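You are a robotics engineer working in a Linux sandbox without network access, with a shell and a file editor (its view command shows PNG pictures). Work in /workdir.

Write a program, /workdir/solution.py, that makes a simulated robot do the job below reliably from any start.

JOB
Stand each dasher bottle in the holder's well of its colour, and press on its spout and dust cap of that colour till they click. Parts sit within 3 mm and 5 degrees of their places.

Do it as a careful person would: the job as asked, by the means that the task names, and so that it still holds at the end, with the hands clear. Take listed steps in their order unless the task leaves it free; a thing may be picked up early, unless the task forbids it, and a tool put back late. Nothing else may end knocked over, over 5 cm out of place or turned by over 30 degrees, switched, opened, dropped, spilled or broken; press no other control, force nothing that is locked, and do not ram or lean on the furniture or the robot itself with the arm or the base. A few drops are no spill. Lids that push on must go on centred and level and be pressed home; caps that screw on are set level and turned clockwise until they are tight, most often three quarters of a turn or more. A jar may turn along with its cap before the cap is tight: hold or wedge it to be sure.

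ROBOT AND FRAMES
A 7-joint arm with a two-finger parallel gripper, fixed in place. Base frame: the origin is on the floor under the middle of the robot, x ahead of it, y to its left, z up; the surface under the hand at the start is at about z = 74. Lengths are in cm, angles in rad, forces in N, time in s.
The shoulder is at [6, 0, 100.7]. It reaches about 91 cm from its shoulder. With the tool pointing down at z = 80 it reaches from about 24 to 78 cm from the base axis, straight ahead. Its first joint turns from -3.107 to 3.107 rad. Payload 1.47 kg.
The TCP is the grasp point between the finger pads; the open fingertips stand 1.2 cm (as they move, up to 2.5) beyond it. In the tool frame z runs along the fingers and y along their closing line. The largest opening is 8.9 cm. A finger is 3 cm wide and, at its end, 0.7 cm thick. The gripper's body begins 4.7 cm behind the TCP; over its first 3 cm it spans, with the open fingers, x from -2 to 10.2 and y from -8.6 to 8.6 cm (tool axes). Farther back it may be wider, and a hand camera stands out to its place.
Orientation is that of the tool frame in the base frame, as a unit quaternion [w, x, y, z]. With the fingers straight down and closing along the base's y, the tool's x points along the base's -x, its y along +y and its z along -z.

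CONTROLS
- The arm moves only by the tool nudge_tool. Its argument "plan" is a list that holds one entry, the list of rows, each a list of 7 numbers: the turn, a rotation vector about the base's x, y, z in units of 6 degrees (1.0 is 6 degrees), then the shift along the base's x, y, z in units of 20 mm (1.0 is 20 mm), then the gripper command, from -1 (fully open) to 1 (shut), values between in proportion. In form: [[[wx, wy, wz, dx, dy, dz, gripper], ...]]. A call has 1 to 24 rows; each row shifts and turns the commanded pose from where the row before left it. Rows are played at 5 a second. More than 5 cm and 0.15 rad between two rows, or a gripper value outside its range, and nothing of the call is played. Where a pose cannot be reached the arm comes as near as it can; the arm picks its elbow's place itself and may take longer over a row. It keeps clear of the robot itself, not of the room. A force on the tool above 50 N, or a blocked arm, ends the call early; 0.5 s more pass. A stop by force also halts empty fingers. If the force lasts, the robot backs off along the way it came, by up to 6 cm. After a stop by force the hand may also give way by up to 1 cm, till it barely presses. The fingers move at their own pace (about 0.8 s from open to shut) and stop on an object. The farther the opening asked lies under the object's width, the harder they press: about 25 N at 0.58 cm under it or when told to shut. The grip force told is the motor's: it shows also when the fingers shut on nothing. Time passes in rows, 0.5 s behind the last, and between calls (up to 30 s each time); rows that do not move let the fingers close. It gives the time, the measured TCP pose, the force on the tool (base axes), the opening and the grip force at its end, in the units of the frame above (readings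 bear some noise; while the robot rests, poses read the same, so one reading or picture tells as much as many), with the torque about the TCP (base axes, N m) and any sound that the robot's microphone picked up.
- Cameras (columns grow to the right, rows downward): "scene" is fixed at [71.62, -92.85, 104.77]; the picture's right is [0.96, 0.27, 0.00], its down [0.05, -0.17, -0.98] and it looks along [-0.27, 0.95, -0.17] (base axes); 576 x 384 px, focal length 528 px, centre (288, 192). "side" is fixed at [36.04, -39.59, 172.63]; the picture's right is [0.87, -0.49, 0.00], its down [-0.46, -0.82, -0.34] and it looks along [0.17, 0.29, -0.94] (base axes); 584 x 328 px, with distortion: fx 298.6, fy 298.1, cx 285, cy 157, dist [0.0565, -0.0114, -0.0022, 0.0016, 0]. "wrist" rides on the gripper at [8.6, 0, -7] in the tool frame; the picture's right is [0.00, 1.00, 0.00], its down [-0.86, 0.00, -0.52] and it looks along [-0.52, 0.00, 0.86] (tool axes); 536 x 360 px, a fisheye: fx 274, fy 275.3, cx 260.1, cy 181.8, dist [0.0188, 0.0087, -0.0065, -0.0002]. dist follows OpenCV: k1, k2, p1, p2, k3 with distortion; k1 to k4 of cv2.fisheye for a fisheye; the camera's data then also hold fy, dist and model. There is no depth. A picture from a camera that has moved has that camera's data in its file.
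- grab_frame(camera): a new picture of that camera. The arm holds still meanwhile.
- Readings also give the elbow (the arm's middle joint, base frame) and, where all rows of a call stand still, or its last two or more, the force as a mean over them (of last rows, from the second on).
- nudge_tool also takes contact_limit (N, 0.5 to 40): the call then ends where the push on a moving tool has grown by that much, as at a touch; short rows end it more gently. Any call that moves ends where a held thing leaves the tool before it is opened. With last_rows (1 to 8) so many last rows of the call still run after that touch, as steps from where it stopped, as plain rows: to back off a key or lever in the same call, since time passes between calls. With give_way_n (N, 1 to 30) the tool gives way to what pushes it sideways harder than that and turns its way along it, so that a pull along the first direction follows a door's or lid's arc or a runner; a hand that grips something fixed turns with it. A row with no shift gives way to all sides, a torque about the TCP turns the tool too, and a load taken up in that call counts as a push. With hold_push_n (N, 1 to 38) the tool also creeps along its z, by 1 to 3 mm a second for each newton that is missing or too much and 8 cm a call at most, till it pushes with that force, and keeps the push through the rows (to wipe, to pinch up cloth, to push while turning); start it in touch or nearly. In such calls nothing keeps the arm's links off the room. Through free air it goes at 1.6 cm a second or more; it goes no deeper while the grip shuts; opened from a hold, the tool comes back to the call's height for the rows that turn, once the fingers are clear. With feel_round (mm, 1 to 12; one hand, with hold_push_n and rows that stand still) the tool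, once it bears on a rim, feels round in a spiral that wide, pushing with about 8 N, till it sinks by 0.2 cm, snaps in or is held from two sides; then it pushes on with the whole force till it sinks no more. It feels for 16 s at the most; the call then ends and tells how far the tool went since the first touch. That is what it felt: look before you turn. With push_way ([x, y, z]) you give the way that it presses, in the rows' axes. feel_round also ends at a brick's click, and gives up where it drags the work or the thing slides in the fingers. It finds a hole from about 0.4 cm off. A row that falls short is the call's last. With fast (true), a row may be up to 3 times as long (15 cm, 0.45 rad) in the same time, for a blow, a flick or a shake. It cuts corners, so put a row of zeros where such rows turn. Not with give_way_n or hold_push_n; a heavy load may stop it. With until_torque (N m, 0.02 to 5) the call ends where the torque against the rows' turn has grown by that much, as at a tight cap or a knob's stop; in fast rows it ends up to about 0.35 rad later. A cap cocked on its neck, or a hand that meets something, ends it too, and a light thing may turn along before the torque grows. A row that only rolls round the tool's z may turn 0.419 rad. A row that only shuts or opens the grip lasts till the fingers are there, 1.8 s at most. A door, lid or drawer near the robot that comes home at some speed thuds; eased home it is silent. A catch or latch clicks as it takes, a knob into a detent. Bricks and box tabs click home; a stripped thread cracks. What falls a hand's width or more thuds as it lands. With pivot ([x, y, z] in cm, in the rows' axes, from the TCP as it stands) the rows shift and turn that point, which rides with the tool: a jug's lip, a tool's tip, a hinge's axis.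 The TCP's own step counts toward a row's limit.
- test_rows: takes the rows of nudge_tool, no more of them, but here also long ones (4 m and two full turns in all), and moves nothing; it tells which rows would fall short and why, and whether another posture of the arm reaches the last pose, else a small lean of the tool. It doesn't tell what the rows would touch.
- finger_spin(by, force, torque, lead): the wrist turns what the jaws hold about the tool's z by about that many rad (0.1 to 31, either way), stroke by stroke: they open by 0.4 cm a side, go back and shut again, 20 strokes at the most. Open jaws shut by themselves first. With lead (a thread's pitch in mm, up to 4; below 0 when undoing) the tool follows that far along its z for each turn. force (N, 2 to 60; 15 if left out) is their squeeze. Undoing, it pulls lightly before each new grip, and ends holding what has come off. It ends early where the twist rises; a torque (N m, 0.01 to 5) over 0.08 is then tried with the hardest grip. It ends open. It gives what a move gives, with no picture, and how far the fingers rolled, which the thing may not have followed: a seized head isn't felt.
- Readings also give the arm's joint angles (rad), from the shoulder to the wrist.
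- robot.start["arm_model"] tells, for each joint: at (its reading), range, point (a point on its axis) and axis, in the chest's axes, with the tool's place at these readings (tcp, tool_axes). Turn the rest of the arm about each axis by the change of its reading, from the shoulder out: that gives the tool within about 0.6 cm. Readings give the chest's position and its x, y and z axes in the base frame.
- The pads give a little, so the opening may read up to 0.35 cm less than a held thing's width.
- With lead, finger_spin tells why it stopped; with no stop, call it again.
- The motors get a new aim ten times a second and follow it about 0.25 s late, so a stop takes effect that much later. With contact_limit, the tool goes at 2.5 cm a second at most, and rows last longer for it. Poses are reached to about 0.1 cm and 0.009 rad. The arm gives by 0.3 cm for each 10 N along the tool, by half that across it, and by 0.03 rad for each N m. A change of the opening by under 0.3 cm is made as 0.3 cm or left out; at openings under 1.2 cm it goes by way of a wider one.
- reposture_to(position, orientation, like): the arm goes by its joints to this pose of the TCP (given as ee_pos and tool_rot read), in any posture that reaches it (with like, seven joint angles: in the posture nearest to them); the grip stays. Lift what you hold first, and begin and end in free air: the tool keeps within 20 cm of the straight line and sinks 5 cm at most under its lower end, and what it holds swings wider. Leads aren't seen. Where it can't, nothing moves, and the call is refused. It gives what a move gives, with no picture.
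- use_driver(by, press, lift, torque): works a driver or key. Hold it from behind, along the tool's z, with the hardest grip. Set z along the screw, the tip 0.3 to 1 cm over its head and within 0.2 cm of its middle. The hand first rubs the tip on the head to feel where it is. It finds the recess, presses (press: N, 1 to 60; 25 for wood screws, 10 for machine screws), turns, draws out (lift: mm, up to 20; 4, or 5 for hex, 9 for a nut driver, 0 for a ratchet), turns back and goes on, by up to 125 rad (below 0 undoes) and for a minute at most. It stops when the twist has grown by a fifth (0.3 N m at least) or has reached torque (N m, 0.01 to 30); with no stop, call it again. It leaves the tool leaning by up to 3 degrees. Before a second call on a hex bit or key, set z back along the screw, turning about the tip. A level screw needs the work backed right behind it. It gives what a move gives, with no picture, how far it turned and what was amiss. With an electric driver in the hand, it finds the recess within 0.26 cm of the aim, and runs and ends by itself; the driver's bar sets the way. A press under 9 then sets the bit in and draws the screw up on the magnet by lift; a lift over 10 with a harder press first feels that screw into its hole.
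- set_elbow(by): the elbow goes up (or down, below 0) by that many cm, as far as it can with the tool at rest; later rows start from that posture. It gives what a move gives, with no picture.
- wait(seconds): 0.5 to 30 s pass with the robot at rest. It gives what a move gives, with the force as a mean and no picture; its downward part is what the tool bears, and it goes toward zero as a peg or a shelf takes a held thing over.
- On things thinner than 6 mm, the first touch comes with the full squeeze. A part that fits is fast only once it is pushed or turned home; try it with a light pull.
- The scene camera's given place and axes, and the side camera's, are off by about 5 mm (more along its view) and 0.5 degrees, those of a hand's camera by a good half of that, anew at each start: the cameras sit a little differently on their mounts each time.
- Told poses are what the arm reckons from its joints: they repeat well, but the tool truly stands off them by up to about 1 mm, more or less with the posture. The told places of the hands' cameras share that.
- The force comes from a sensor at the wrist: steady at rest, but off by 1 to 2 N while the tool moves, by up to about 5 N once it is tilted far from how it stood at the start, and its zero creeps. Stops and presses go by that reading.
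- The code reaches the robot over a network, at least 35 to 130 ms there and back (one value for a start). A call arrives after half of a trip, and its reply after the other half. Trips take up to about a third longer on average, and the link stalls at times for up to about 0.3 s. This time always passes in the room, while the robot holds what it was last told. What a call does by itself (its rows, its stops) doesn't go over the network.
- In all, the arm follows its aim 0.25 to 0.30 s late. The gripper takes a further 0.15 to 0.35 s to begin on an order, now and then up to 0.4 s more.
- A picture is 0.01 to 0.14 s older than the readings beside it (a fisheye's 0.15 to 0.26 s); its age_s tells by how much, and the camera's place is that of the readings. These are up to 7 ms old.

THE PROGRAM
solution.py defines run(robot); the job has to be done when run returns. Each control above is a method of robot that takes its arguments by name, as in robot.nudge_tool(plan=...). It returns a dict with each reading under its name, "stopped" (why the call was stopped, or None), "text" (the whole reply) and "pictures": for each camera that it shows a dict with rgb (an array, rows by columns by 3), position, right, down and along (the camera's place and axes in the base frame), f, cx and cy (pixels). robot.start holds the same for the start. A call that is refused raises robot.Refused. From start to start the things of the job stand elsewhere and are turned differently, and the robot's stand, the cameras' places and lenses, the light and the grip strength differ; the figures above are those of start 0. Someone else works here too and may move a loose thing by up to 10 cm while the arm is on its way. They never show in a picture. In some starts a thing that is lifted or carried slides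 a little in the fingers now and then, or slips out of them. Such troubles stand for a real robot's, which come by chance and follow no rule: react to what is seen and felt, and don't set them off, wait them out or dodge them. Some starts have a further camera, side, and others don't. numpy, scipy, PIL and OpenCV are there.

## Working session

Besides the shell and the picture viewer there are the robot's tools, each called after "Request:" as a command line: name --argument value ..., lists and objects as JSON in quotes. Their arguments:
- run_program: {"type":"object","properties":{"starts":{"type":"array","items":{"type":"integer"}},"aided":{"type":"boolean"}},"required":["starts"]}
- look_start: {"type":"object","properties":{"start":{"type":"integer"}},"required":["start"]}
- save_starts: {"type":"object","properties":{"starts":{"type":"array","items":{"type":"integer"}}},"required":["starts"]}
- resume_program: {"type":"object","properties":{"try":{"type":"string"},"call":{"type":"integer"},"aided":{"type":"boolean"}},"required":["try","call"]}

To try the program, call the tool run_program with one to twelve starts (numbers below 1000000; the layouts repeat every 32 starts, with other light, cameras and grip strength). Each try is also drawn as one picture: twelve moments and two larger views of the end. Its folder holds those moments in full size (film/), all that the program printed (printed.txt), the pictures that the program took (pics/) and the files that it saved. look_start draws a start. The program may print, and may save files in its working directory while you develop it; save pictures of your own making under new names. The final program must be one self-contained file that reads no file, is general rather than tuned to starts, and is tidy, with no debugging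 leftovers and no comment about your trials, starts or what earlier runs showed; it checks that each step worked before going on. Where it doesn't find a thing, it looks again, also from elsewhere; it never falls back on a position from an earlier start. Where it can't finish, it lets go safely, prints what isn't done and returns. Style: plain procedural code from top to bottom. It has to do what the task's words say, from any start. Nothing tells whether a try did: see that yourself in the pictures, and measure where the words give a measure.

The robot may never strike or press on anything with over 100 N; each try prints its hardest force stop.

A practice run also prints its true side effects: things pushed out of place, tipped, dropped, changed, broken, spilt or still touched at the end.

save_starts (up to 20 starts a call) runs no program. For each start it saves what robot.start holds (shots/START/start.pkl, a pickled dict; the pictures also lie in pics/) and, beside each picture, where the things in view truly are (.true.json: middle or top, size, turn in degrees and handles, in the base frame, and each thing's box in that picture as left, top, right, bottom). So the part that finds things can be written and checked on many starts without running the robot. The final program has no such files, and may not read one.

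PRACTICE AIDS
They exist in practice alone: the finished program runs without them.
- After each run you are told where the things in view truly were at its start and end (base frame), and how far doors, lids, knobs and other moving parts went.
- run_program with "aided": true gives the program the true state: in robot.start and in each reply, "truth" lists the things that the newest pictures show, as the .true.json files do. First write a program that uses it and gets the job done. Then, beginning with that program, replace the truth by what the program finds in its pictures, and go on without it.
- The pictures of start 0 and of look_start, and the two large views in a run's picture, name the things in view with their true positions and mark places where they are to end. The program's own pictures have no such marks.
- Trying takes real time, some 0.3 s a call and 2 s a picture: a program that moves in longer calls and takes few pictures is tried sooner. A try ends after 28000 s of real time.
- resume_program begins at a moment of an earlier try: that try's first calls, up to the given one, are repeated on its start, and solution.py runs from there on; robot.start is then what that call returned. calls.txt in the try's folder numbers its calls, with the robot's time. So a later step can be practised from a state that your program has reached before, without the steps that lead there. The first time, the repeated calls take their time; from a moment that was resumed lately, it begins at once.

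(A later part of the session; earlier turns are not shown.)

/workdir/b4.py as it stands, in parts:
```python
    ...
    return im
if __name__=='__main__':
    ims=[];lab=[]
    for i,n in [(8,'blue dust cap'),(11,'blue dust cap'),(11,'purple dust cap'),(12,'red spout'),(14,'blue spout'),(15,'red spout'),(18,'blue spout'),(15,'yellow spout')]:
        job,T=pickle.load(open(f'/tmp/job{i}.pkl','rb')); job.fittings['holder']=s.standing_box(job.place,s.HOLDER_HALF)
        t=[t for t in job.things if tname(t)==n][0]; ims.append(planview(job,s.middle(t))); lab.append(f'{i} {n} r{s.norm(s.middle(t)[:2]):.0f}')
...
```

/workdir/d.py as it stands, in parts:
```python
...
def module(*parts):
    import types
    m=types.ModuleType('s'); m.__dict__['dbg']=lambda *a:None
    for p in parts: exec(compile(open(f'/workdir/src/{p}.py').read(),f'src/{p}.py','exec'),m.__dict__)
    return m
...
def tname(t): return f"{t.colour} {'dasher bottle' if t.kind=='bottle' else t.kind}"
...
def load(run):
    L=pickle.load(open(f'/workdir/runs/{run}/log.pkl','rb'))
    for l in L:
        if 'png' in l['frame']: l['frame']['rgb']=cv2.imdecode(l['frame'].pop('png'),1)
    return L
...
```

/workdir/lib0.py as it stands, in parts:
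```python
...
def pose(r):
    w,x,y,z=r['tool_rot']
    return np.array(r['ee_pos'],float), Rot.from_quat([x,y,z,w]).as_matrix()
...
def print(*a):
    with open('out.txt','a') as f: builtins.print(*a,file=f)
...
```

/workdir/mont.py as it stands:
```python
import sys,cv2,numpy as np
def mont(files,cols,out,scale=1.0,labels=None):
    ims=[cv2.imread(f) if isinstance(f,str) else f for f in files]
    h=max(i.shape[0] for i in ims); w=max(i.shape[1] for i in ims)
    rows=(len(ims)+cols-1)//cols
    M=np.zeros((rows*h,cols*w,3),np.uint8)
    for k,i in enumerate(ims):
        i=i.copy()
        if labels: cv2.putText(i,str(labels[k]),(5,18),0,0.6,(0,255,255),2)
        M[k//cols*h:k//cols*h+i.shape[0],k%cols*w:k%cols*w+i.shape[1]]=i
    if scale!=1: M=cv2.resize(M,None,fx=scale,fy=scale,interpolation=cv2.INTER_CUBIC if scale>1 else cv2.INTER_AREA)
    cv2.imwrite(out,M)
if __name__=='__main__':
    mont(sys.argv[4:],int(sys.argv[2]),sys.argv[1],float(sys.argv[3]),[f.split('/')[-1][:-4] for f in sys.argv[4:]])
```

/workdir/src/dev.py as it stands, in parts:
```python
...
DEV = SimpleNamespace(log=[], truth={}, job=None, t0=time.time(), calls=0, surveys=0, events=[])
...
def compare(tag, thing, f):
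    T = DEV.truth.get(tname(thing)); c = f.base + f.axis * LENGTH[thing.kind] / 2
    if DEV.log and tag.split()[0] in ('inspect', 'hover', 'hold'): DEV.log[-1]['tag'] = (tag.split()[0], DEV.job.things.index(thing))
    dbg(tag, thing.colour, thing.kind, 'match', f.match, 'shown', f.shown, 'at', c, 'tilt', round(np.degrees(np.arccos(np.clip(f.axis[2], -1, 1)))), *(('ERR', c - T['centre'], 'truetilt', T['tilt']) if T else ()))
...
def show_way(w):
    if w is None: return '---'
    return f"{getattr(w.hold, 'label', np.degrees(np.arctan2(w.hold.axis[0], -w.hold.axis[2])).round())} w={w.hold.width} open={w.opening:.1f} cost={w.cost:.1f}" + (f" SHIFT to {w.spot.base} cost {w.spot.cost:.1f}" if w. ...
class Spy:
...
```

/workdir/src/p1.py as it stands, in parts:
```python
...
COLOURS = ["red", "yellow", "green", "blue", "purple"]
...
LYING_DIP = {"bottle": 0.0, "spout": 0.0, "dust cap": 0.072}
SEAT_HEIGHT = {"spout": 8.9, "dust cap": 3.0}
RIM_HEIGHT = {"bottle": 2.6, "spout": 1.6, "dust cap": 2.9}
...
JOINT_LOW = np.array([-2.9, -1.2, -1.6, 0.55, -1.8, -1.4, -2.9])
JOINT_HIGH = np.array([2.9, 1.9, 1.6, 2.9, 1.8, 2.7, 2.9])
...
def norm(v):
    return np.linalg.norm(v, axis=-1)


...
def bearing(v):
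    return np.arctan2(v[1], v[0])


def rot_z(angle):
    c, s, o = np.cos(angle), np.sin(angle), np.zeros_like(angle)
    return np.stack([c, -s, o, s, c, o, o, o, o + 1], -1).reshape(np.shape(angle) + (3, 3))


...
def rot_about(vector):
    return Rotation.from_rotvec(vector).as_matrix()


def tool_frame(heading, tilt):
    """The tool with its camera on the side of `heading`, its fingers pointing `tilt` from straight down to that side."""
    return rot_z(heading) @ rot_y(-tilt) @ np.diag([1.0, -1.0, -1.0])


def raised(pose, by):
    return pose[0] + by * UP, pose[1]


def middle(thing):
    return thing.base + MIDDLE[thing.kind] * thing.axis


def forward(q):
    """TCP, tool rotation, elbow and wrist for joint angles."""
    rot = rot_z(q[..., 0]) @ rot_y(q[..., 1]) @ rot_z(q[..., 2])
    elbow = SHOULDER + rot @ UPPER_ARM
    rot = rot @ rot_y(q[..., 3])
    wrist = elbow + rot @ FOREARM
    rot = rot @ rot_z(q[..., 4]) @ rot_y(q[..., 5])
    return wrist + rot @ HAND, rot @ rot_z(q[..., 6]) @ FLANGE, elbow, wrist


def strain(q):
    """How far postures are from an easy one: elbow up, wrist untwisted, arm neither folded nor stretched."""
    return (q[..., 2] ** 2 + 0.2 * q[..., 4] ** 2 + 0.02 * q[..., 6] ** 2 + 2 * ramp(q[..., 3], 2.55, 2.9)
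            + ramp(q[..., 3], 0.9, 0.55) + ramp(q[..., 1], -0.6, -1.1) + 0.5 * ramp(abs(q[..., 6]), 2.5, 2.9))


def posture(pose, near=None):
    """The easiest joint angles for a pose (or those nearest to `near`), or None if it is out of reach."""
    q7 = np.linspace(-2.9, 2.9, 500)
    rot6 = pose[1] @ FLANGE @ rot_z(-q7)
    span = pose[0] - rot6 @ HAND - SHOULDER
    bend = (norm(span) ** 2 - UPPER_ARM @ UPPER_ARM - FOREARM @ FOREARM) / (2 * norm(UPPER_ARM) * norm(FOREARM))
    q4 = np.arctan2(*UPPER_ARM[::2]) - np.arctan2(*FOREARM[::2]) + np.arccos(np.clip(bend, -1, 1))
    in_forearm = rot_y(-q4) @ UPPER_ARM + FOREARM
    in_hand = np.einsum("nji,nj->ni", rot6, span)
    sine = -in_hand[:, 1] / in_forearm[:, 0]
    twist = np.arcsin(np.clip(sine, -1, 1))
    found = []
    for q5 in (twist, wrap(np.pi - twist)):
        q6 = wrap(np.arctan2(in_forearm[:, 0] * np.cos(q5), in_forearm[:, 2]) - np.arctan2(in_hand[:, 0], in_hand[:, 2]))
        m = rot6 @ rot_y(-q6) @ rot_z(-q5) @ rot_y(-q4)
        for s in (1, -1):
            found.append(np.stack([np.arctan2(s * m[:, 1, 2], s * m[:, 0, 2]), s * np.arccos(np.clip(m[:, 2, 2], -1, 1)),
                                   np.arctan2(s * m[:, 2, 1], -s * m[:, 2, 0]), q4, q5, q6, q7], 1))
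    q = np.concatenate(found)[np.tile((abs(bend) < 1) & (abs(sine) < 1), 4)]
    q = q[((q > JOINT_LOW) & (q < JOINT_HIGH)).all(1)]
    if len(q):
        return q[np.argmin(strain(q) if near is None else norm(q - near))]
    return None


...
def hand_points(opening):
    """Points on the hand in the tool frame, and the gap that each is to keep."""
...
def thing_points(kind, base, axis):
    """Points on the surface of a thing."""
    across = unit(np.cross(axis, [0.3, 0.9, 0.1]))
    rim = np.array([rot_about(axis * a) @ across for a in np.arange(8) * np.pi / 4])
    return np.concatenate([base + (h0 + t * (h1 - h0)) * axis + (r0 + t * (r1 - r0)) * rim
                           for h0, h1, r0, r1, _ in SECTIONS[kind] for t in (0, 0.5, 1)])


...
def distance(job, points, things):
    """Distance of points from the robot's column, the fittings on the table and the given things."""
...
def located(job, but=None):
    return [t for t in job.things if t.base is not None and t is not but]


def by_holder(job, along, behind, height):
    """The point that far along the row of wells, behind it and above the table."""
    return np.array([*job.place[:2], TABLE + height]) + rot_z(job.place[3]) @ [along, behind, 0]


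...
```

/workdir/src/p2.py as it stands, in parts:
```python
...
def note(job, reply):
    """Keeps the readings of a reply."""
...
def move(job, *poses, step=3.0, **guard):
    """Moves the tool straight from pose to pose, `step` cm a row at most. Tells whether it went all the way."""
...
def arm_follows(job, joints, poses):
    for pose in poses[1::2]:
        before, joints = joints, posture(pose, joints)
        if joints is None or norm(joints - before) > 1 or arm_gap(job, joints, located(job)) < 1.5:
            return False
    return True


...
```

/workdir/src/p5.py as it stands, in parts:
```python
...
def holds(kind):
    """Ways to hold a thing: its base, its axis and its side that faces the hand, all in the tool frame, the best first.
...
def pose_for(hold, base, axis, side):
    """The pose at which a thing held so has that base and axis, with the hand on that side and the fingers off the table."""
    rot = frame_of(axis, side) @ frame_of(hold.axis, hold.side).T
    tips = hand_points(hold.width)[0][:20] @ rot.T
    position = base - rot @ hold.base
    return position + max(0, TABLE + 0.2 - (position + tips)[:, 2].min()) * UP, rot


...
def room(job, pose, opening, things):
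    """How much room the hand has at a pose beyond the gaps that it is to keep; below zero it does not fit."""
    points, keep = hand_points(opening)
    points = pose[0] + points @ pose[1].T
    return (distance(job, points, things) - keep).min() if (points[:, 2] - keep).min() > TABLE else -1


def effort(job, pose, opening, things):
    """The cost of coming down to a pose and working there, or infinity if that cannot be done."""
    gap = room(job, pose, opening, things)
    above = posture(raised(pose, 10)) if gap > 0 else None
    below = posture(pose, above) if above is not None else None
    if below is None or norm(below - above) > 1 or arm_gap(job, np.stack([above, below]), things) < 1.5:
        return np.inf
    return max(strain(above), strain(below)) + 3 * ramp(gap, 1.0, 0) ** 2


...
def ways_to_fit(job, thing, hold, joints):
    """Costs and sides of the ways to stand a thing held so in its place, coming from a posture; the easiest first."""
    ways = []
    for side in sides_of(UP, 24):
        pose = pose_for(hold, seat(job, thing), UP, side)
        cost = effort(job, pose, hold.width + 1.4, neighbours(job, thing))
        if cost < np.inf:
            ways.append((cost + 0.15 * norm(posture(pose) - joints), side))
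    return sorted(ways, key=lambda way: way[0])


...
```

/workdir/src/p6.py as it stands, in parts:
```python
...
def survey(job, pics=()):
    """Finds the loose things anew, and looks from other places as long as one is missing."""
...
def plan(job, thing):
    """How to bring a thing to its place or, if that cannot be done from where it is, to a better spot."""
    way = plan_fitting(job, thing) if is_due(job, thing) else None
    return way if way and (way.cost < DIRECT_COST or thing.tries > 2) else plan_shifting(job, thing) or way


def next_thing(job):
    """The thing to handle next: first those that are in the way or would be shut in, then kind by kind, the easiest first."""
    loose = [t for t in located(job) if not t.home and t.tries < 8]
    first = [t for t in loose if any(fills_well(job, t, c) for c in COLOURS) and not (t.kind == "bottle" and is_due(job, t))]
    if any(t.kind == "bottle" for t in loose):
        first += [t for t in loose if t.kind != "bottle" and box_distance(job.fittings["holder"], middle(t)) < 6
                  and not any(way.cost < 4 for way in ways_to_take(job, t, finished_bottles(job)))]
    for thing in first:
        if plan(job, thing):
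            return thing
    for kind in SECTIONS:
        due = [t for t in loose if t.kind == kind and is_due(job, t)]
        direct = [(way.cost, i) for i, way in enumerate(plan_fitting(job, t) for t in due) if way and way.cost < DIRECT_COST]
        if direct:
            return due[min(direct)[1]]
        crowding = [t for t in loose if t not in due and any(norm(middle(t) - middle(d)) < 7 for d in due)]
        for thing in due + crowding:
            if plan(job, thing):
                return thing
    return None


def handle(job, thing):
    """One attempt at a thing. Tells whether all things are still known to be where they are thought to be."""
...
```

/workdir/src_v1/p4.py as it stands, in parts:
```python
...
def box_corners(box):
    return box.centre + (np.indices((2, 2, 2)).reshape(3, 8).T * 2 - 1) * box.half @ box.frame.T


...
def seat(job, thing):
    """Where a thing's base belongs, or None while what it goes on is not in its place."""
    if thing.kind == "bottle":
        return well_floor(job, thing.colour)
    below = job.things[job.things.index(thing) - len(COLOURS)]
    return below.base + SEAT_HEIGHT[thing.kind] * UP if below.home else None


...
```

View /workdir/start0/pics/000_side.png

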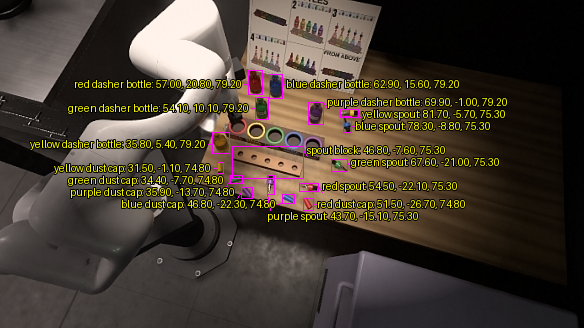

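```bash
cd /workdir && python3 - <<'E'
import re
p='src/p4.py'; t=open(p).read()
t=t.replace("""    below = job.things[job.things.index(thing) - len(COLOURS)]
""","""    below = next(t for t in job.things if t.colour == thing.colour and t.kind == GOES_ON[thing.kind])
""")
open(p,'w').write(t)
p='src/p1.py'; t=open(p).read()
t=t.replace('''SEAT_HEIGHT =''','''GOES_ON = {"spout": "bottle", "dust cap": "spout"}
SEAT_HEIGHT =''')
open(p,'w').write(t)
p='src/p6.py'; t=open(p).read()
t=t.replace("crowding = [t for t in loose if t not in due and any(norm(middle(t) - middle(d)) < 7 for d in due)]","crowding = [t for t in loose if t.kind != kind and any(norm(middle(t) - middle(d)) < 7 for d in due)]")
open(p,'w').write(t)
p='src/dev.py'; t=open(p).read()
t=t.replace("DEV.job.things.index(thing))","[t is thing for t in DEV.job.things].index(True))")
open(p,'w').write(t)
E
sh all2.sh a2.py; python3 -c "
import json;print(json.dumps(json.load(open('shots/0/pics/000_side.true.json')))[:1500])" ; ls shots/0 shots/0/pics
```

```text
 0 bot .64 e.16 c.55 e.19|.49 e.10 c.15 e.18|.63 e.07 c.57 e.05|.59 e.05 c.54 e.10|.60 e.09 c.52 e.16
 1 bot .78 e.06 c.58 e.14|.56 e.13 c.50 e.10|.68 e.17 c.57 e.18|.62 e.07 c.45 e.16|.61 e.17 c.52 e.14
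 3 bot .68 e.12 c.62 e.18|.29 e.11 c.58 e.06|.76 e.17 c.58 e.10|.47 e.07 c.52 e.13|.66 e.08 c.63 e.07
 4 bot .65 e.18 c.50 e.21|.47 e.15 c.35 e.18|.57 e.05 c.43 e.20|.69 e.16 c.57 e.23|.62 e.12 c.46 e.18
 8 bot .73 e.31 c.64 e.22|.51 e.23 c.63 e.29|.69 e.29 c.59 e.20|.62 e.15 c.66 e.17|.66 e.43 c.51 e.33
10 bot .57 e.10 c.48 e.29|.48 e.34 c.38 e.30|.64 e.17 c.58 e.30|.58 e.23 c.42 e.21|.47 e.39 c.35 e.27
11 bot .61 e.27 c.42 e.27|.47 e.18 c.36 e.24|.62 e.16 c.45 e.14|.43 e.23 c.47 e.16|.53 e.18 c.53 e.10
12 bot .76 e.21 c.47 e.16|.42 e.15 c.58 e.11|.83 e.15 c.63 e.16|.80 e.11 c.62 e.14|.64 e.20 c.66 e.19
14 bot .57 e.19 c.31 e.11|.42 e.11 c.42 e.22|.39 e.26 c.60 e.15|.48 e.17 c.30 e.15|.52 e.08 c.58 e.20
15 bot .65 e.08 c.64 e.17|.53 e.06 c.61 e.12|.79 e.08 c.54 e.15|.76 e.12 c.57 e.06|.79 e.12 c.58 e.14
17 bot .75 e.13 c.50 e.15|.64 e.10 c.49 e.14|.70 e.11 c.64 e.15|.80 e.08 c.67 e.08|.70 e.10 c.52 e.16
18 bot .67 e.05 c.54 e.12|.62 e.05 c.61 e.16|.73 e.15 c.69 e.22|.58 e.12 c.68 e.17|.75 e.10 c.53 e.15
 0 dus .70 e.18 c.71 e.15|.75 e.04          |.71 e.11 c.62 e.13|.71 e.13 c.66 e.19|.65 e.20 c.63 e.12
 1 dus .84 e.13 c.72 e.08|.73 e.18 c.72 e.05|.80 e.08 c.74 e.07|.70 e.10 c.67 e.07|.74 e.12 c.75 e.09
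 3 dus .80 e.10 c.69 e.09|.79 e.04 c.72 e.03|.78 e.03 c.73 e.09|.77 e.10 c.74 e.12|.78 e.05 c.70 e.08
 4 dus .75 e.08 c.72 e.08|.75 e.08 c.70 e.17|.71 e.11 c.58 e.05|.68 e.05 c.70 e.07|.52 e.03 c.61 e.15
 8 dus .81 e.29 c.75 e.25|.78 e.12 c.72 e.20|.80 e.24 c.74 e.21|.78 e.20 c.74 e.27|.74 e.18 c.71 e.15
10 dus .77 e.23 c.61 e.14|.78 e.24 c.69 e.16|.76 e.31 c.74 e.22|.69 e.13 c.61 e.26|.76 e.34 c.75 e.23
11 dus .76 e.12 c.64 e.07|.72 e.11 c.67 e.06|.74 e.07 c.52 e.13|.73 e.18 c.74 e.14|.70 e.19 c.69 e.11
12 dus .78 e.07 c.68 e.10|.71 e.04 c.58 e.07|.81 e.06 c.67 e.15|.83 e.11 c.76 e.09|.79 e.07 c.67 e.18
14 dus .72 e.08 c.68 e.09|.77 e.08 c.65 e.04|.64 e.19 c.62 e.19|.73 e.11 c.73 e.12|.74 e.09 c.73 e.04
15 dus .86 e.10 c.75 e.11|.82 e.12 c.72 e.04|.87 e.04 c.73 e.04|.83 e.09 c.75 e.04|.79 e.03 c.77 e.05
17 dus .81 e.06 c.68 e.08|.81 e.05 c.66 e.05|.82 e.09 c.71 e.13|.72 e.08 c.75 e.12|.85 e.05 c.76 e.03
18 dus .81 e.19 c.74 e.14|.83 e.10 c.71 e.05|.72 e.05 c.76 e.14|.68 e.18 c.66 e.27|.76 e.16 c.75 e.15
0 info block 0.79 [-0.04 -0.05] 180 foot [ 5.   25.25] 9.6 0 spots [-18.5 -14.5] [36.5 33. ] 0.2
1 info block 0.8 [-0.17 -0.07] 180 foot [ 4.99 25.75] 9.7 0 spots [-18.5 -14.5] [36.5 33. ] 0.2
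3 info block 0.79 [ 0.03 -0.05] 0 foot [ 4.84 23.  ] 9.6 0 spots [-18.5 -14.5] [36.5 30.5] 0.2
4 info block 0.78 [-0.1  -0.08] 180 foot [ 4.97 24.25] 9.7 0 spots [-18.5 -14.5] [36.5 30.5] 0.2
8 info block 0.78 [0.22 0.11] 0 foot [ 5.03 24.5 ] 9.5 0 spots [-18.5 -14.5] [36.5 30.5] 0.2
10 info block 0.77 [-0.02 -0.17] 180 foot [ 5.03 25.  ] 9.8 0 spots [-18.5 -14.5] [36.5 33. ] 0.2
11 info block 0.78 [ 0.01 -0.14] 180 foot [ 4.97 24.  ] 9.7 0 spots [-18.5 -14.5] [36.5 30.5] 0.2
12 info block 0.79 [0.11 0.09] 0 foot [ 4.98 25.  ] 9.8 0 spots [-18.5 -14.5] [36.5 30.5] 0.2
14 info block 0.77 [-0.01 -0.07] 180 foot [ 5.03 24.5 ] 9.6 1 spots [-18.5 -14.5] [36.5 33. ] 0.2
15 info block 0.68 [-0.03  0.03] 0 foot [ 5.09 24.25] 9.5 0 spots [-18.5 -14.5] [36.5 33. ] 0.2
17 info block 0.8 [-0.03 -0.09] 180 foot [ 5.04 24.75] 9.5 1 spots [-18.5 -14.5] [36.5 30.5] 0.2
18 info block 0.79 [0.02 0.02] 0 foot [ 5.02 24.75] 9.6 0 spots [-18.5 -14.5] [36.5 30.5] 0.2
 0 spo .60 e.18 c.61 e.16|.67 e.06 c.57 e.11|.61 e.06 c.57 e.06|.53 e.12 c.56 e.13|.59 e.16 c.59 e.10
 1 spo .60 e.21 c.59 e.14|.68 e.07 c.63 e.06|.62 e.31 c.63 e.17|.57 e.27 c.59 e.18|.66 e.10 c.70 e.07
 3 spo .64 e.13 c.63 e.13|.67 e.12 c.69 e.09|.65 e.09 c.75 e.07|.49 e.32 c.58 e.07|.58 e.07 c.59 e.07
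 4 spo .57 e.24 c.57 e.10|.57 e.17 c.52 e.19|.55 e.23 c.55 e.11|.52 e.15 c.55 e.09|.56 e.25 c.57 e.17
 8 spo .59 e.23 c.48 e.32|.56 e.26 c.53 e.29|.57 e.08 c.59 e.17|.55 e.29 c.56 e.27|.54 e.18 c.62 e.20
10 spo .65 e.31 c.62 e.20|.66 e.45 c.60 e.26|.65 e.29 c.74 e.24|.42 e.27 c.52 e.23|.52 e.38 c.41 e.34
11 spo .61 e.25 c.57 e.02|.70 e.27 c.61 e.17|.55 e.16 c.46 e.13|.50 e.14 c.57 e.05|.65 e.31 c.59 e.19
12 spo .66 e.23 c.65 e.26|.65 e.16 c.67 e.24|.70 e.21 c.65 e.17|.69 e.19 c.57 e.19|.64 e.13 c.59 e.09
14 spo .53 e.33 c.49 e.18|.60 e.20 c.58 e.09|.48 e.12 c.44 e.13|.54 e.14 c.51 e.20|.60 e.20 c.57 e.19
15 spo .66 e.16 c.66 e.06|.67 e.12 c.68 e.13|.66 e.09 c.63 e.11|.45 e.19 c.48 e.19|.66 e.07 c.65 e.07
17 spo .58 e.07 c.60 e.07|.66 e.05 c.64 e.13|.65 e.01 c.67 e.02|.66 e.19 c.65 e.18|.49 e.16 c.66 e.15
18 spo .68 e.21 c.59 e.19|.59 e.15 c.61 e.23|.59 e.29 c.57 e.22|.60 e.10 c.58 e.08|.63 e.38 c.62 e.02
{"time_s": 0.0, "things": [{"name": "red dasher bottle", "centre": [57.0, 20.8, 79.2], "size": [4.4, 4.4, 10.5], "yaw": 177.0, "tilt": 0, "foot_top_z": [74.0, 84.5], "box": [248, 70, 262, 94]}, {"name": "yellow dasher bottle", "centre": [35.8, 5.4, 79.2], "size": [4.4, 4.4, 10.5], "yaw": 53.0, "tilt": 0, "foot_top_z": [74.0, 84.5], "box": [212, 132, 229, 153]}, {"name": "green dasher bottle", "centre": [54.1, 10.1, 79.2], "size": [4.4, 4.4, 10.5], "yaw": -30.0, "tilt": 0, "foot_top_z": [74.0, 84.5], "box": [255, 97, 268, 119]}, {"name": "blue dasher bottle", "centre": [62.9, 15.6, 79.2], "size": [4.4, 4.4, 10.5], "yaw": -136.0, "tilt": 0, "foot_top_z": [74.0, 84.5], "box": [269, 74, 282, 98]}, {"name": "purple dasher bottle", "centre": [69.9, -1.0, 79.2], "size": [4.4, 4.4, 10.5], "yaw": -55.0, "tilt": 0, "foot_top_z": [74.0, 84.5], "box": [308, 102, 323, 124]}, {"name":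 "red spout", "centre": [54.5, -22.1, 75.3], "size": [2.6, 2.6, 6.1], "yaw": -137.0, "tilt": 91, "foot_top_z": [73.7, 76.8], "box": [299, 183, 318, 191]}, {"name": "red dust cap", "centre": [51.5, -26.7, 74.8], "size": [1.9, 1.9, 3.6], "yaw": 88.0, "tilt": 94, "foot_top_z": [73.8, 75.9], "box": [303, 198, 313, 210]}, {"name": "yellow spout", "centre": [81.7, -5.7, 75.3], "size": [2.6, 2.6, 6.1], "yaw": -121.0, "tilt": 91, "foot_top_z": [73.4, 77.2], "box": [340, 109, 358, 117]}, {"name": "yellow dust cap", "centre": [31.5, -1.1, 74.8], "size": [1.9, 1.9, 3.6], "yaw": 70.0, "tilt": 94, "foot_top_z": [73.8, 75.9
shots/0:
pics
start.pkl

shots/0/pics:
000_scene.json
000_scene.png
000_scene.true.json
000_side.json
000_side.png
000_side.true.json
000_wrist.json
000_wrist.png
000_wrist.true.json
```

```bash
cd /workdir && cat > sim.py <<'E'
"""offline kinematic simulation of planner + motion on true layouts"""
from d import *
import json, copy
from scipy.spatial.transform import Rotation
s=module('p1','p2','p3','p4','p5','p6')
norm,unit,UP=s.norm,s.unit,s.UP
VERB=False
def show_way(w):
    if w is None: return '---'
    return f"{w.hold.label} w={w.hold.width} open={w.opening:.1f} cost={w.cost:.1f}" + (f" SHIFT to {w.spot.base} cost {w.spot.cost:.1f}" if w.spot else '')
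s.show_way=show_way; s.compare=lambda *a:None
def dbg(*a,level=1):
    if VERB>level: print('  ',*a)
    if level==0 and a[0]!='PLAN': EV.append(' '.join(map(str,a))[:80])
    if a[0]=='route' and level==0: pass
    if a[0]=='PLAN' and ('SHIFT' in a[3] or a[3]=='---'): EV.append(f"{a[1][0]}{a[2][0]}:{a[3].split(' w=')[0]}|{a[3].split('cost=')[-1][:3]}")
    if a[0]=='route' and level: HT.append(a[2][1].max())
s.dbg=dbg
class Fake:
    class Refused(Exception): pass
    def __init__(f,job):
        f.job=job; f.pose=(np.array([41.7,0,114.]),s.tool_frame(0.,0.)); f.q=s.posture(f.pose); f.w=8.88; f.rows=0; f.worst=9
    def reply(f,stopped=None,**k):
        return dict(ee_pos=f.pose[0].copy(),tool_rot=np.roll(Rotation.from_matrix(f.pose[1]).as_quat(),1),opening=f.w,stopped=stopped,heard=None,**{'joint angles':f.q},**k)
    def nudge_tool(f,plan,contact_limit=None):
        job=f.job
        for r in plan[0]:
            f.rows+=1
            p=(f.pose[0]+2*np.array(r[3:6]),s.rot_about(np.radians(6)*np.array(r[:3]))@f.pose[1])
            lo,hi=s.JOINT_LOW,s.JOINT_HIGH
            s.JOINT_LOW,s.JOINT_HIGH=np.array([-3.05,-2.03,-3.05,0.2,-3.05,-1.66,-3.05]),np.array([3.05,2.03,3.05,3.1,3.05,3.1,3.05])
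            q=s.posture(p,f.q); s.JOINT_LOW,s.JOINT_HIGH=lo,hi
            if q is None or norm(q-f.q)>1: EV.append('OUT OF REACH'); return f.reply(**{'out of reach':1})
            f.pose,f.q=p,q
            f.w=(1-r[6])/2*8.88
            if r[6]>0.99: f.w=f.width
            if contact_limit and job.held and f.stop is not None and p[0][2]<f.stop: return f.reply('contact')
            pts=p[0]+s.hand_points(round(f.w,2))[0]@p[1].T
            oth=[t for t in s.located(job) if t is not f.cur and not (t.home and t.colour==f.cur.colour)]
            g=min(s.distance(job,pts,oth).min(),pts[:,2].min()-74)
            if g<0: EV.append(f'HIT {g:.1f}')
        return f.reply()
    def reposture_to(f,position,orientation,like):
        f.pose=(np.array(position),Rotation.from_quat(np.roll(orientation,-1)).as_matrix()); f.q=np.array(like); return f.reply()
    def wait(f,seconds): return f.reply()
def patch():
    s.take_picture=lambda job:'pic'
    s.refit=lambda job,t,pic:SimpleNamespace(kind=t.kind,base=t.base,axis=t.axis,match=0.7)
    s.seems_gone=lambda *a:False
    s.survey=lambda job,pics=():EV.append('SURVEY')
    s.feel_for_seat=lambda job,target,side: s.move(job,s.pose_for(job.hold,target,UP,side))
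    s.press_home=lambda job:True
    take=s.take; sd=s.set_down; ins=s.inspect
    def take2(job,t,way): job.robot.width=way.hold.width; job.robot.stop=None; return take(job,t,way)
    def sd2(job,spot): job.robot.stop=s.pose_for(job.hold,spot.base,spot.axis,spot.side)[0][2]; sd(job,spot); job.robot.stop=None
    def ins2(job,t): job.robot.cur=t; return ins(job,t)
    s.take,s.set_down,s.inspect=take2,sd2,ins2
patch()
def simulate(job):
    global EV,HT
    EV=[];HT=[]; job.robot=Fake(job); job.clicked=False; job.grip=-1.; job.floor=86.5; job.just_surveyed=True; job.held=None
    s.note(job,job.robot.reply()); job.aim=job.pose; n=0; t0=time.time()
    while t:=s.next_thing(job):
        n+=1
        if not s.handle(job,t): s.survey(job)
    return dict(n=n,left=[t.colour+' '+t.kind for t in job.things if not t.home],ev=EV,top=np.round([np.mean(HT),max(HT)]),rows=job.robot.rows,t=round(time.time()-t0))
if __name__=='__main__':
    a=sys.argv[1:]
    if a[0]=='-v': VERB=int(a[1]); a=a[2:]
    for i in map(int,a):
        job,T=pickle.load(open(f'/tmp/job{i}.pkl','rb'))
        print(f'{i:2d}',*simulate(job).values(),flush=True)
E
time OMP_NUM_THREADS=1 python3 sim.py -v 1 0
```

```text
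   PLAN green bottle slant 0 w=2.3 open=4.1 cost=0.1
   PLAN purple bottle slant 0 w=2.3 open=4.1 cost=0.1
   PLAN blue bottle slant 0 w=2.3 open=4.1 cost=0.1
   PLAN red bottle slant 0 w=2.3 open=4.1 cost=0.1
   PLAN yellow bottle slant -15 w=2.3 open=4.1 cost=0.2
   PLAN purple spout slant 60 w=2.6 open=4.4 cost=0.5
   TAKE FAILED
   PLAN purple spout slant -60 w=2.6 open=4.4 cost=0.9
   TAKE FAILED
   PLAN green spout slant 75 w=2.6 open=4.4 cost=1.3
   PLAN red spout slant -60 w=2.6 open=4.4 cost=1.6
   PLAN purple spout slant 50 w=2.6 open=4.4 cost=2.2
   route [ 43.14 -15.93  87.07] NO ROUTE
   TAKE FAILED
   PLAN purple spout slant -75 w=2.6 open=4.4 cost=2.4
   PLAN yellow spout slant -75 w=2.6 open=4.4 cost=3.3
   PLAN blue spout slant 130 w=2.6 open=4.4 cost=0.8 SHIFT to [72.48  0.57 75.3 ] cost 0.7
   PLAN blue spout slant -60 w=2.6 open=4.4 cost=0.5
   PLAN blue dust cap slant 60 w=1.6 open=3.4 cost=0.6
   PLAN purple dust cap slant 60 w=1.6 open=3.4 cost=0.7
   PLAN red dust cap slant -60 w=1.6 open=3.4 cost=0.8
   PLAN yellow dust cap slant 60 w=1.6 open=3.4 cost=1.6
   PLAN green dust cap slant -120 w=1.8 open=3.6 cost=0.3 SHIFT to [66.31  0.25 74.95] cost 0.5
   TAKE FAILED
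   PLAN green dust cap site 1.8 turn 90 lean -42 across 1.05 w=3.6 open=5.4 cost=2.2 SHIFT to [58.55  6.21 74.95] cost 0.4
   PLAN green dust cap slant 60 w=1.6 open=3.4 cost=0.8
 0 21 [] ['OUT OF REACH', 'OUT OF REACH', 'OUT OF REACH', 'OUT OF REACH', 'OUT OF REACH', 'TAKE FAILED', 'SURVEY', 'OUT OF REACH', 'TAKE FAILED', 'SURVEY', 'OUT OF REACH', 'route [ 43.14 -15.93  87.07] NO ROUTE', 'TAKE FAILED', 'SURVEY', 'bs:slant 130|0.8', 'gd:slant -120|0.3', 'OUT OF REACH', 'TAKE FAILED', 'SURVEY', 'gd:site 1.8 turn 90 lean -42 across 1.05|2.2'] [92. 96.] 1182 24
real	0m24.246s
user	0m24.184s
sys	0m0.056s
```

```bash
cd /workdir && sed -i "s/EV.append('OUT OF REACH');/EV.append('OUT OF REACH'); VERB and print('   OOR',f.q,'->',q,p[0]);/" sim.py && OMP_NUM_THREADS=1 python3 sim.py -v 1 0 | grep -B1 OOR
```

```text
   PLAN red bottle slant 0 w=2.3 open=4.1 cost=0.1
   OOR [ 0.14  0.03  0.01  2.19 -0.    0.92 -0.18] -> [ 0.89 -0.01 -0.74  2.23 -0.    0.92 -0.16] [50.11  6.76 90.64]
   OOR [ 0.14  0.03  0.01  2.19 -0.    0.92 -0.18] -> [ 1.23  0.   -1.11  2.22  0.    0.92 -0.22] [50.46  5.6  90.64]
   OOR [ 0.14  0.03  0.01  2.19 -0.    0.92 -0.18] -> [ 1.42  0.01 -1.3   2.22  0.01  0.92 -0.18] [50.46  5.6  90.64]
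   OOR [ 0.14  0.03  0.01  2.19 -0.    0.92 -0.18] -> [-1.05  0.    1.18  2.22 -0.01  0.92 -0.23] [50.46  5.6  90.64]
--
   PLAN purple spout slant 60 w=2.6 open=4.4 cost=0.5
   OOR [-1.23 -0.01  0.6   2.43  0.71  0.89  1.02] -> [-2.19 -0.01  1.56  2.43  0.72  0.88  1.01] [ 43.28 -15.72  85.6 ]
--
   PLAN purple spout slant -60 w=2.6 open=4.4 cost=0.9
   OOR [-0.92 -0.01  0.29  2.43  0.71  0.89 -2.12] -> [-2.15 -0.    1.52  2.43  0.72  0.87 -2.13] [ 43.28 -15.72  85.6 ]
--
   PLAN purple spout slant 50 w=2.6 open=4.4 cost=2.2
   OOR [-0.86 -0.04  0.13  2.38  0.8   1.09  0.92] -> [-1.73 -0.01  0.99  2.39  0.82  1.07  0.89] [ 43.14 -15.93  88.57]
--
   PLAN green dust cap slant -120 w=1.8 open=3.6 cost=0.3 SHIFT to [66.31  0.25 74.95] cost 0.5
   OOR [-0.68 -0.01  0.44  2.39 -0.03  1.22 -0.05] -> [-1.62 -0.01  1.37  2.39 -0.02  1.2  -0.05] [35.27 -7.89 84.68]
```

```bash
cd /workdir && python3 - <<'E'
def sub(p,a,b,n=1):
    t=open(p).read(); assert t.count(a)>=1,(p,a); open(p,'w').write(t.replace(a,b))
sub('src/p1.py','''def posture(pose, near=None):''','''def unlikeness(q, other):
    """How far postures are apart. The first and third joints stand nearly in line, so that mainly their sum counts."""
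    d = q - other
    return np.hypot(d[..., 0] + d[..., 2], norm(d[..., 1:] * [1, 0.3, 1, 1, 1, 1]))


def posture(pose, near=None):''')
sub('src/p1.py','''    q = q[((q > JOINT_LOW) & (q < JOINT_HIGH)).all(1)]
    if len(q):
        return q[np.argmin(strain(q) if near is None else norm(q - near))]''','''    q += np.outer(q[:, 2] * (abs(q[:, 1]) < 0.02), [1, 0, -1, 0, 0, 0, 0])
    q = q[((q > JOINT_LOW) & (q < JOINT_HIGH)).all(1)]
    if len(q):
        return q[np.argmin(strain(q) if near is None else unlikeness(q, near) + 0.1 * strain(q))]''')
sub('src/p2.py','norm(joints - before) > 1','unlikeness(joints, before) > 1')
sub('src/p5.py','norm(below - above) > 1','unlikeness(below, above) > 1')
sub('src/p5.py','0.15 * norm(posture(pose) - joints)','0.15 * unlikeness(posture(pose), joints)')
sub('sim.py','norm(q-f.q)>1','s.unlikeness(q,f.q)>1')
E
cat > ed.py <<'E'
def sub(p,a,b):
    p=f'/workdir/src/{p}.py' if '.' not in p else p
    t=open(p).read(); assert t.count(a)==1,(p,t.count(a),a); open(p,'w').write(t.replace(a,b))
E
time sh all2.sh sim.py
```

```text
14 16 ['blue spout', 'blue dust cap'] ['gd:site 1.8 turn 270 lean 0 across 0.55|1.4', 'ps:slant 105|0.4', 'pd:site 1.8 turn 90 lean 0 across 0.55|1.5'] [92. 98.] 1053 19
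 0 17 [] ['bs:slant 130|0.8', 'gd:slant -120|0.3'] [92. 96.] 1108 20
 4 17 [] ['bs:site 3.05 turn 270 lean 0 across 0|1.3', 'ps:site 3.05 turn 90 lean -30 across 0|1.5'] [93. 99.] 1107 20
15 17 ['yellow spout', 'yellow dust cap'] ['gd:site 0.6 turn 180 lean 15 across -1.05|2.0', 'rs:site 0.9 turn 0 lean 15 across 1.05|1.4', 'rd:site 3.0 turn 0 lean 0 across -0.55|1.9', 'bd:site 0.6 turn 180 lean -15 across 0.55|1.3'] [91. 96.] 1135 30
18 17 [] ['bs:site 3.9 turn 180 lean 0 across 1.05|2.7', 'rd:slant 90|0.3'] [92. 96.] 1054 18
10 18 [] ['gs:slant 0|1.3', 'yd:site 1.8 turn 90 lean 0 across -0.55|1.1', 'bd:slant -120|0.3'] [91. 95.] 1149 18
17 18 [] ['rs:slant 0|1.3', 'gs:site 0.9 turn 180 lean 0 across -1.05|1.3', 'ps:slant 120|0.4'] [92. 96.] 1180 17
 8 19 [] ['ys:slant 0|1.3', 'ps:slant 0|1.3', 'yd:slant -105|0.3', 'bd:site 3.0 turn 0 lean 0 across -1.05|1.5'] [92. 96.] 1231 22
12 19 [] ['rs:site 3.05 turn 102 lean -15 across -0.55|3.7', 'gs:site 2.3 turn 0 lean 0 across -0.55|3.2', 'ps:site 0.9 turn 180 lean 0 across -1.05|1.4', 'yd:slant -120|0.3', 'route [20.67 49.01 95.35] NO ROUTE'] [91. 99.] 1302 23
 1 20 [] ['ps:slant 0|1.3', 'gs:site 3.05 turn 270 lean -15 across 0|1.4', 'bs:site 2.3 turn 180 lean 0 across 0.55|1.4', 'rd:slant -105|0.3', 'pd:slant -105|0.4'] [91. 96.] 1407 21
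 3 20 [] ['gs:slant 0|1.3', 'ys:slant -105|0.7', 'ps:site 3.05 turn 90 lean -15 across 0|1.4', 'rd:slant -105|0.4', 'gd:slant 90|0.3'] [92. 96.] 1298 23
11 22 [] ['bd:site 1.8 turn 282 lean 0 across -0.55|3.7', 'rs:slant -105|0.8', 'gs:slant 105|0.9', 'bs:slant 105|0.3', 'route [45.75 24.98 94.64] NO ROUTE', 'route [45.2  25.21 94.64] NO ROUTE', 'route [44.14 26.59 94.64] NO ROUTE', 'rd:slant -90|0.4', 'yd:site 1.8 turn 270 lean -15 across 0.55|1.5', 'pd:site 3.0 turn 180 lean 0 across 0|0.8'] [91. 98.] 1575 25
real	2m11.702s
user	4m13.262s
sys	0m0.366s
```

```bash
cd /workdir && cat > pv.py <<'E'
from d import *
s=module('p1','p2','p3','p4','p5','p6')
def plan_img(job,z=11):
    F=s.rot_z(job.place[3]); o=s.by_holder(job,0,0,0)
    im=np.full((60*z,70*z,3),255,np.uint8)
    px=lambda P:np.int32(np.round(((P-o)@F)[...,:2]*[z,-z]+[28*z,33*z]))
    for n,b in job.fittings.items():
        if n!='board': cv2.polylines(im,[cv2.convexHull(px(s.box_corners(b)))],True,(0,0,0))
    col=dict(red=(0,0,255),yellow=(0,200,220),green=(0,160,0),blue=(255,60,0),purple=(180,0,150))
    for t in s.located(job):
        for sec in s.thing_points(t.kind,t.base,t.axis).reshape(-1,24,3): cv2.polylines(im,[cv2.convexHull(px(sec))],True,col[t.colour],1,cv2.LINE_AA)
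    sh=px(s.SHOULDER); c=px(o); d=s.unit(sh-c)
    cv2.arrowedLine(im,tuple(c),tuple(np.int32(c+d*60)),(120,120,120))
    for r in (80,85,90): cv2.circle(im,tuple(map(int,px(np.array([0,0,0.])))),r*z,(200,200,200))
    return im
if __name__=='__main__':
    ims=[]
    for i in sys.argv[1:]:
        job,T=pickle.load(open(f'/tmp/job{i}.pkl','rb')); ims.append(plan_img(job))
        for t in job.things:
            if (i,t.colour,t.kind) in (('14','blue','spout'),('15','yellow','spout')): print(i,t.base,t.axis,(t.base-s.by_holder(job,0,0,0))@s.rot_z(job.place[3]),t.axis@s.rot_z(job.place[3]),T[tname(t)])
    cv2.imwrite('v/pv.png',np.hstack(ims))
E
python3 pv.py 14 15
```

```text
14 [ 65.44 -13.97  75.3 ] [-0.66  0.75  0.  ] [17.65 -5.57  1.3 ] [-1.    0.06  0.  ] {'name': 'blue spout', 'centre': [63.5, -11.8, 75.3], 'size': [2.6, 2.6, 6.1], 'yaw': -148.0, 'tilt': 91, 'foot_top_z': [73.7, 76.8]}
15 [56.39 68.85 75.3 ] [-0.85  0.52  0.  ] [17.9  16.84  1.3 ] [-0.85  0.52  0.  ] {'name': 'yellow spout', 'centre': [53.9, 70.4, 75.3], 'size': [2.6, 2.6, 6.1], 'yaw': -128.0, 'tilt': 91, 'foot_top_z': [73.7, 76.8]}
```

View /workdir/v/pv.png

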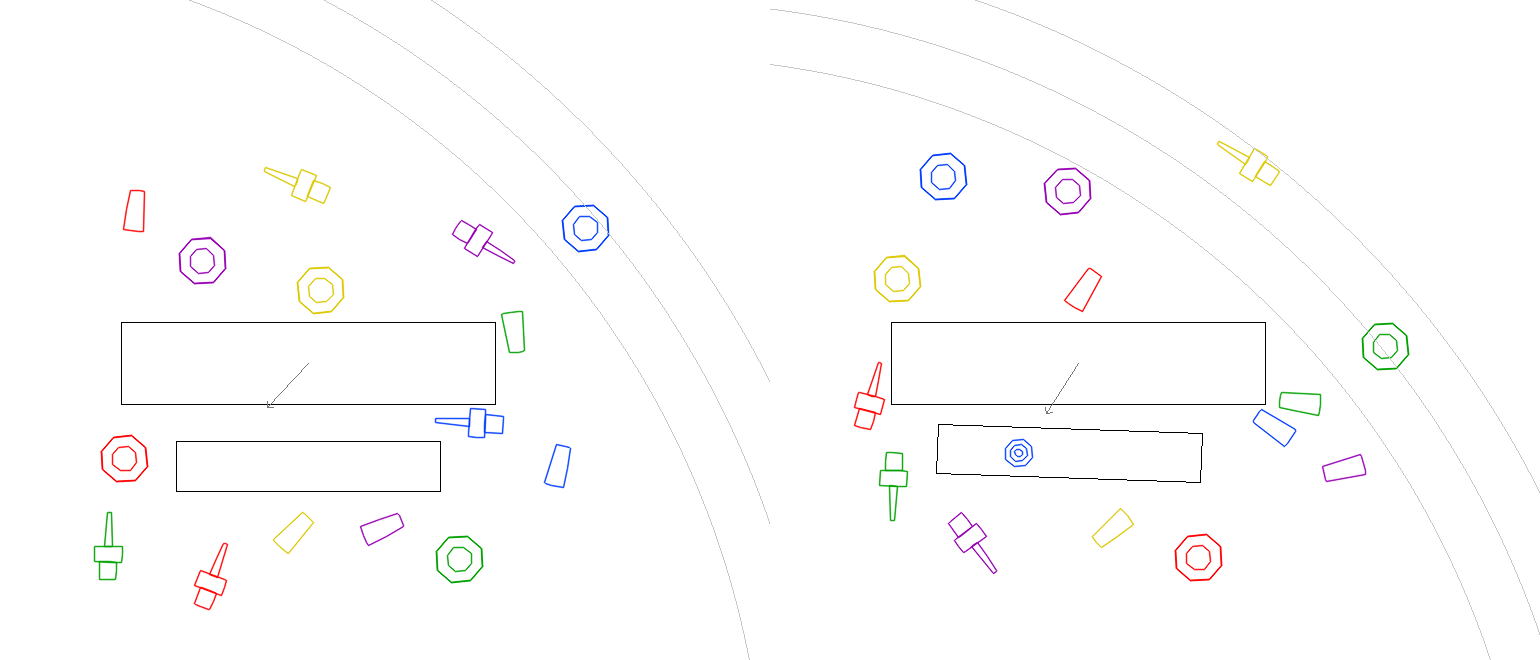

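```bash
cd /workdir && cat > a6.py <<'E'
from d import *
s=module('p1','p2','p3','p4','p5','p6')
job,T=pickle.load(open('/tmp/job15.pkl','rb')); t=job.things[6]
for h in s.holds('spout'):
    pose=s.pose_for(h,t.base,t.axis,s.UP)
    q=s.posture(pose); qa=s.posture(s.raised(pose,10))
    if q is not None or qa is not None: print(h.label,'room',round(s.room(job,pose,h.width+0.9,[]),2),q,qa, s.effort(job,pose,h.width+0.9,[]))
print(len(s.holds('spout')),len(s.holds('dust cap')),len(s.holds('bottle')))
print([h.label for h in s.holds('spout') if 'turn 90' in h.label])
E
python3 a6.py
```

```text
site 3.05 turn 270 lean 42 across -0.55 room 3.19 [ 0.95  1.32  0.04  0.84  0.03  0.25 -0.1 ] [ 0.96  1.1   0.02  0.95  0.05  0.35 -0.1 ] 0.17374524616638612
site 3.05 turn 90 lean -42 across 0.55 room -1 [ 1.07  1.34 -0.17  0.82  0.46  0.28  2.82] [ 1.13  1.13 -0.29  0.93  0.55  0.4   2.8 ] inf
site 3.05 turn 270 lean 55 across -0.55 room 1.23 [ 0.91  1.32  0.1   1.02 -0.08 -0.16 -0.05] [ 0.91  1.07  0.1   1.19  0.01 -0.07 -0.11] inf
site 3.05 turn 90 lean -55 across 0.55 room -1 [ 0.95  1.33  0.16  0.97  0.51 -0.14  2.49] [ 1.02  1.08  0.02  1.13  0.64 -0.03  2.49] inf
site 3.05 turn 270 lean 42 across -1.05 room 2.7 [ 0.96  1.38  0.04  0.73  0.04  0.3  -0.1 ] [ 0.96  1.15  0.03  0.87  0.03  0.39 -0.09] 0.4788780712943469
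site 3.05 turn 90 lean -42 across 1.05 room -1 [ 1.05  1.39 -0.16  0.71  0.39  0.32  2.88] [ 1.07  1.16 -0.19  0.86  0.38  0.41  2.89] inf
site 3.05 turn 270 lean 55 across -1.05 room 1.88 [ 0.92  1.37  0.11  0.93 -0.03 -0.11 -0.1 ] [ 0.93  1.11  0.09  1.11  0.04 -0.04 -0.13] inf
site 3.05 turn 90 lean -55 across 1.05 room -1 [ 0.99  1.38  0.09  0.88  0.56 -0.08  2.5 ] [ 1.05  1.12 -0.04  1.05  0.69  0.01  2.49] inf
194 122 88
['site 3.05 turn 90 lean 0 across 0', 'site 3.05 turn 90 lean 15 across 0', 'site 3.05 turn 90 lean -15 across 0', 'site 3.05 turn 90 lean 30 across 0', 'site 3.05 turn 90 lean -30 across 0', 'site 3.05 turn 90 lean 0 across 0.55', 'site 3.05 turn 90 lean 0 across -0.55', 'site 3.05 turn 90 lean 15 across 0.55', 'site 3.05 turn 90 lean 15 across -0.55', 'site 3.05 turn 90 lean -15 across 0.55', 'site 3.05 turn 90 lean -15 across -0.55', 'site 3.05 turn 90 lean 30 across -0.55', 'site 3.05 turn 90 lean -30 across 0.55', 'site 3.05 turn 90 lean 42 across -0.55', 'site 3.05 turn 90 lean -42 across 0.55', 'site 3.05 turn 90 lean 0 across 1.05', 'site 3.05 turn 90 lean 0 across -1.05', 'site 3.05 turn 90 lean 55 across -0.55', 'site 3.05 turn 90 lean -55 across 0.55', 'site 3.05 turn 90 lean 15 across 1.05', 'site 3.05 turn 90 lean 15 across -1.05', 'site 3.05 turn 90 lean -15 across 1.05', 'site 3.05 turn 90 lean -15 across -1.05', 'site 3.05 turn 90 lean 30 across -1.05', 'site 3.05 turn 90 lean -30 across 1.05', 'site 3.05 turn 90 lean 42 across -1.05', 'site 3.05 turn 90 lean -42 across 1.05', 'site 3.05 turn 90 lean 55 across -1.05', 'site 3.05 turn 90 lean -55 across 1.05']
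```

```bash
cd /workdir && cat > a7.py <<'E'
from d import *
import json
s=module('p1')
R={}
for i in range(20):
    T={}
    for f in glob.glob(f'shots/{i}/pics/*.true.json'):
        T.update({t['name']:t for t in json.load(open(f))['things']})
    H=[t for n,t in T.items() if 'holder' in n]
    if not H: print(i,'no holder',len(T)); continue
    H=H[0]; o=np.array(H['centre']); B=T.get('spout block')
    yaw=np.radians(H['yaw']); F=s.rot_z(yaw)
    b=(np.array(B['centre'])-o)@F if B else None
    print(i,o,H['yaw'],'r',round(np.hypot(*o[:2])),'block',b,B and B['yaw']-H['yaw'],len(T))
    for n,t in T.items():
        k=n.split()[-1]; R.setdefault(k,[]).append(np.append((np.array(t['centre'])-o)@F,np.hypot(*t['centre'][:2])))
for k,v in R.items(): v=np.array(v); print(k,len(v),v.min(0),v.max(0))
E
python3 a7.py
```

```text
0 no holder 16
1 no holder 16
2 no holder 16
3 no holder 15
4 no holder 16
5 no holder 16
6 no holder 16
7 no holder 16
8 no holder 16
9 no holder 16
10 no holder 16
11 no holder 16
12 no holder 16
13 no holder 16
14 no holder 15
15 no holder 15
16 no holder 16
17 no holder 16
18 no holder 16
19 no holder 16
```

```bash
cd /workdir && cat > a7.py <<'E'
from d import *
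import json
s=module('p1')
R={}
for i in range(20):
    T={}
    for f in glob.glob(f'shots/{i}/pics/*.true.json'):
        T.update({t['name']:t for t in json.load(open(f))['things']})
    B=T.get('spout block'); 
    if not B: continue
    yaw=np.radians(B['yaw']); F=s.rot_z(yaw); o=np.array(B['centre'])+F@[0,9.3,0]
    print(i,o,B['yaw'],'r',round(np.hypot(*o[:2])),'bearing',round(np.degrees(s.bearing(o))),'shoulder in frame',((s.SHOULDER-o)@F)[:2],[n for n in T if n.split()[0] not in s.COLOURS])
    for n,t in T.items():
        k=n.split()[-1]; R.setdefault(k,[]).append(np.append((np.array(t['centre'])-o)@F,np.hypot(*t['centre'][:2])))
for k,v in R.items(): v=np.array(v); print(k,len(v),v.min(0),v.max(0),np.sort(v[:,3])[-5:])
im=np.full((600,700,3),255,np.uint8)
for k,c in (('bottle',(255,0,0)),('spout',(0,0,255)),('cap',(0,150,0))):
    for p in R[k]: cv2.circle(im,(int(300+10*p[0]),int(300-10*p[1])),3,c,-1)
cv2.rectangle(im,(130,263),(470,337),(0,0,0)); cv2.rectangle(im,(180,370),(420,415),(0,0,0))
cv2.imwrite('v/dist.png',im)
E
python3 a7.py
```

```text
0 [53.38 -1.02 75.3 ] -45.0 r 53 bearing -1 shoulder in frame [-34.22 -32.78] ['spout block']
1 [39.28 41.38 75.3 ] -45.0 r 57 bearing 46 shoulder in frame [  5.73 -52.79] ['spout block']
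2 [53.38  5.98 75.3 ] -45.0 r 54 bearing 6 shoulder in frame [-29.27 -37.73] ['spout block']
4 [39.28 41.38 75.3 ] -45.0 r 57 bearing 46 shoulder in frame [  5.73 -52.79] ['spout block']
5 [48.5 37.  75.3] 0.0 r 61 bearing 37 shoulder in frame [-42.5 -37. ] ['spout block']
6 [52.   6.5 75.3] -90.0 r 52 bearing 7 shoulder in frame [  6.5 -46. ] ['spout block']
7 [43.5 37.  75.3] 0.0 r 57 bearing 40 shoulder in frame [-37.5 -37. ] ['spout block']
8 [43.5 37.  75.3] 0.0 r 57 bearing 40 shoulder in frame [-37.5 -37. ] ['spout block']
9 [49.88  2.48 75.3 ] -45.0 r 50 bearing 3 shoulder in frame [-29.27 -32.78] ['spout block']
10 [39.28 34.28 75.3 ] -45.0 r 52 bearing 41 shoulder in frame [  0.71 -47.77] ['spout block']
11 [46.28 27.28 75.3 ] -45.0 r 54 bearing 31 shoulder in frame [ -9.19 -47.77] ['spout block']
12 [28.5 47.  75.3] 0.0 r 55 bearing 59 shoulder in frame [-22.5 -47. ] ['spout block']
13 [56.88  2.48 75.3 ] -45.0 r 57 bearing 2 shoulder in frame [-34.22 -37.73] ['spout block']
16 [53.38 -1.02 75.3 ] -45.0 r 53 bearing -1 shoulder in frame [-34.22 -32.78] ['spout block']
17 [39.28 48.48 75.3 ] -45.0 r 62 bearing 51 shoulder in frame [ 10.75 -57.81] ['spout block']
18 [48.5 32.  75.3] 0.0 r 58 bearing 33 shoulder in frame [-42.5 -32. ] ['spout block']
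19 [43.5 37.  75.3] 0.0 r 57 bearing 40 shoulder in frame [-37.5 -37. ] ['spout block']
bottle 85 [-21.4  -16.9    3.9   26.11] [30.48 19.6   3.9  85.33] [81.33 81.82 83.14 83.76 85.33]
spout 85 [-22.   -21.32   0.    31.4 ] [28.99 21.11  2.8  81.9 ] [78.89 79.56 79.92 80.86 81.9 ]
cap 85 [-21.   -21.82  -0.5   27.34] [26.1  19.27  0.5  87.72] [74.69 75.52 76.03 78.18 87.72]
block 17 [-0.   -9.3   0.   42.86] [ 0.   -9.3   0.   55.85] [51.57 51.57 53.15 53.55 55.85]
```

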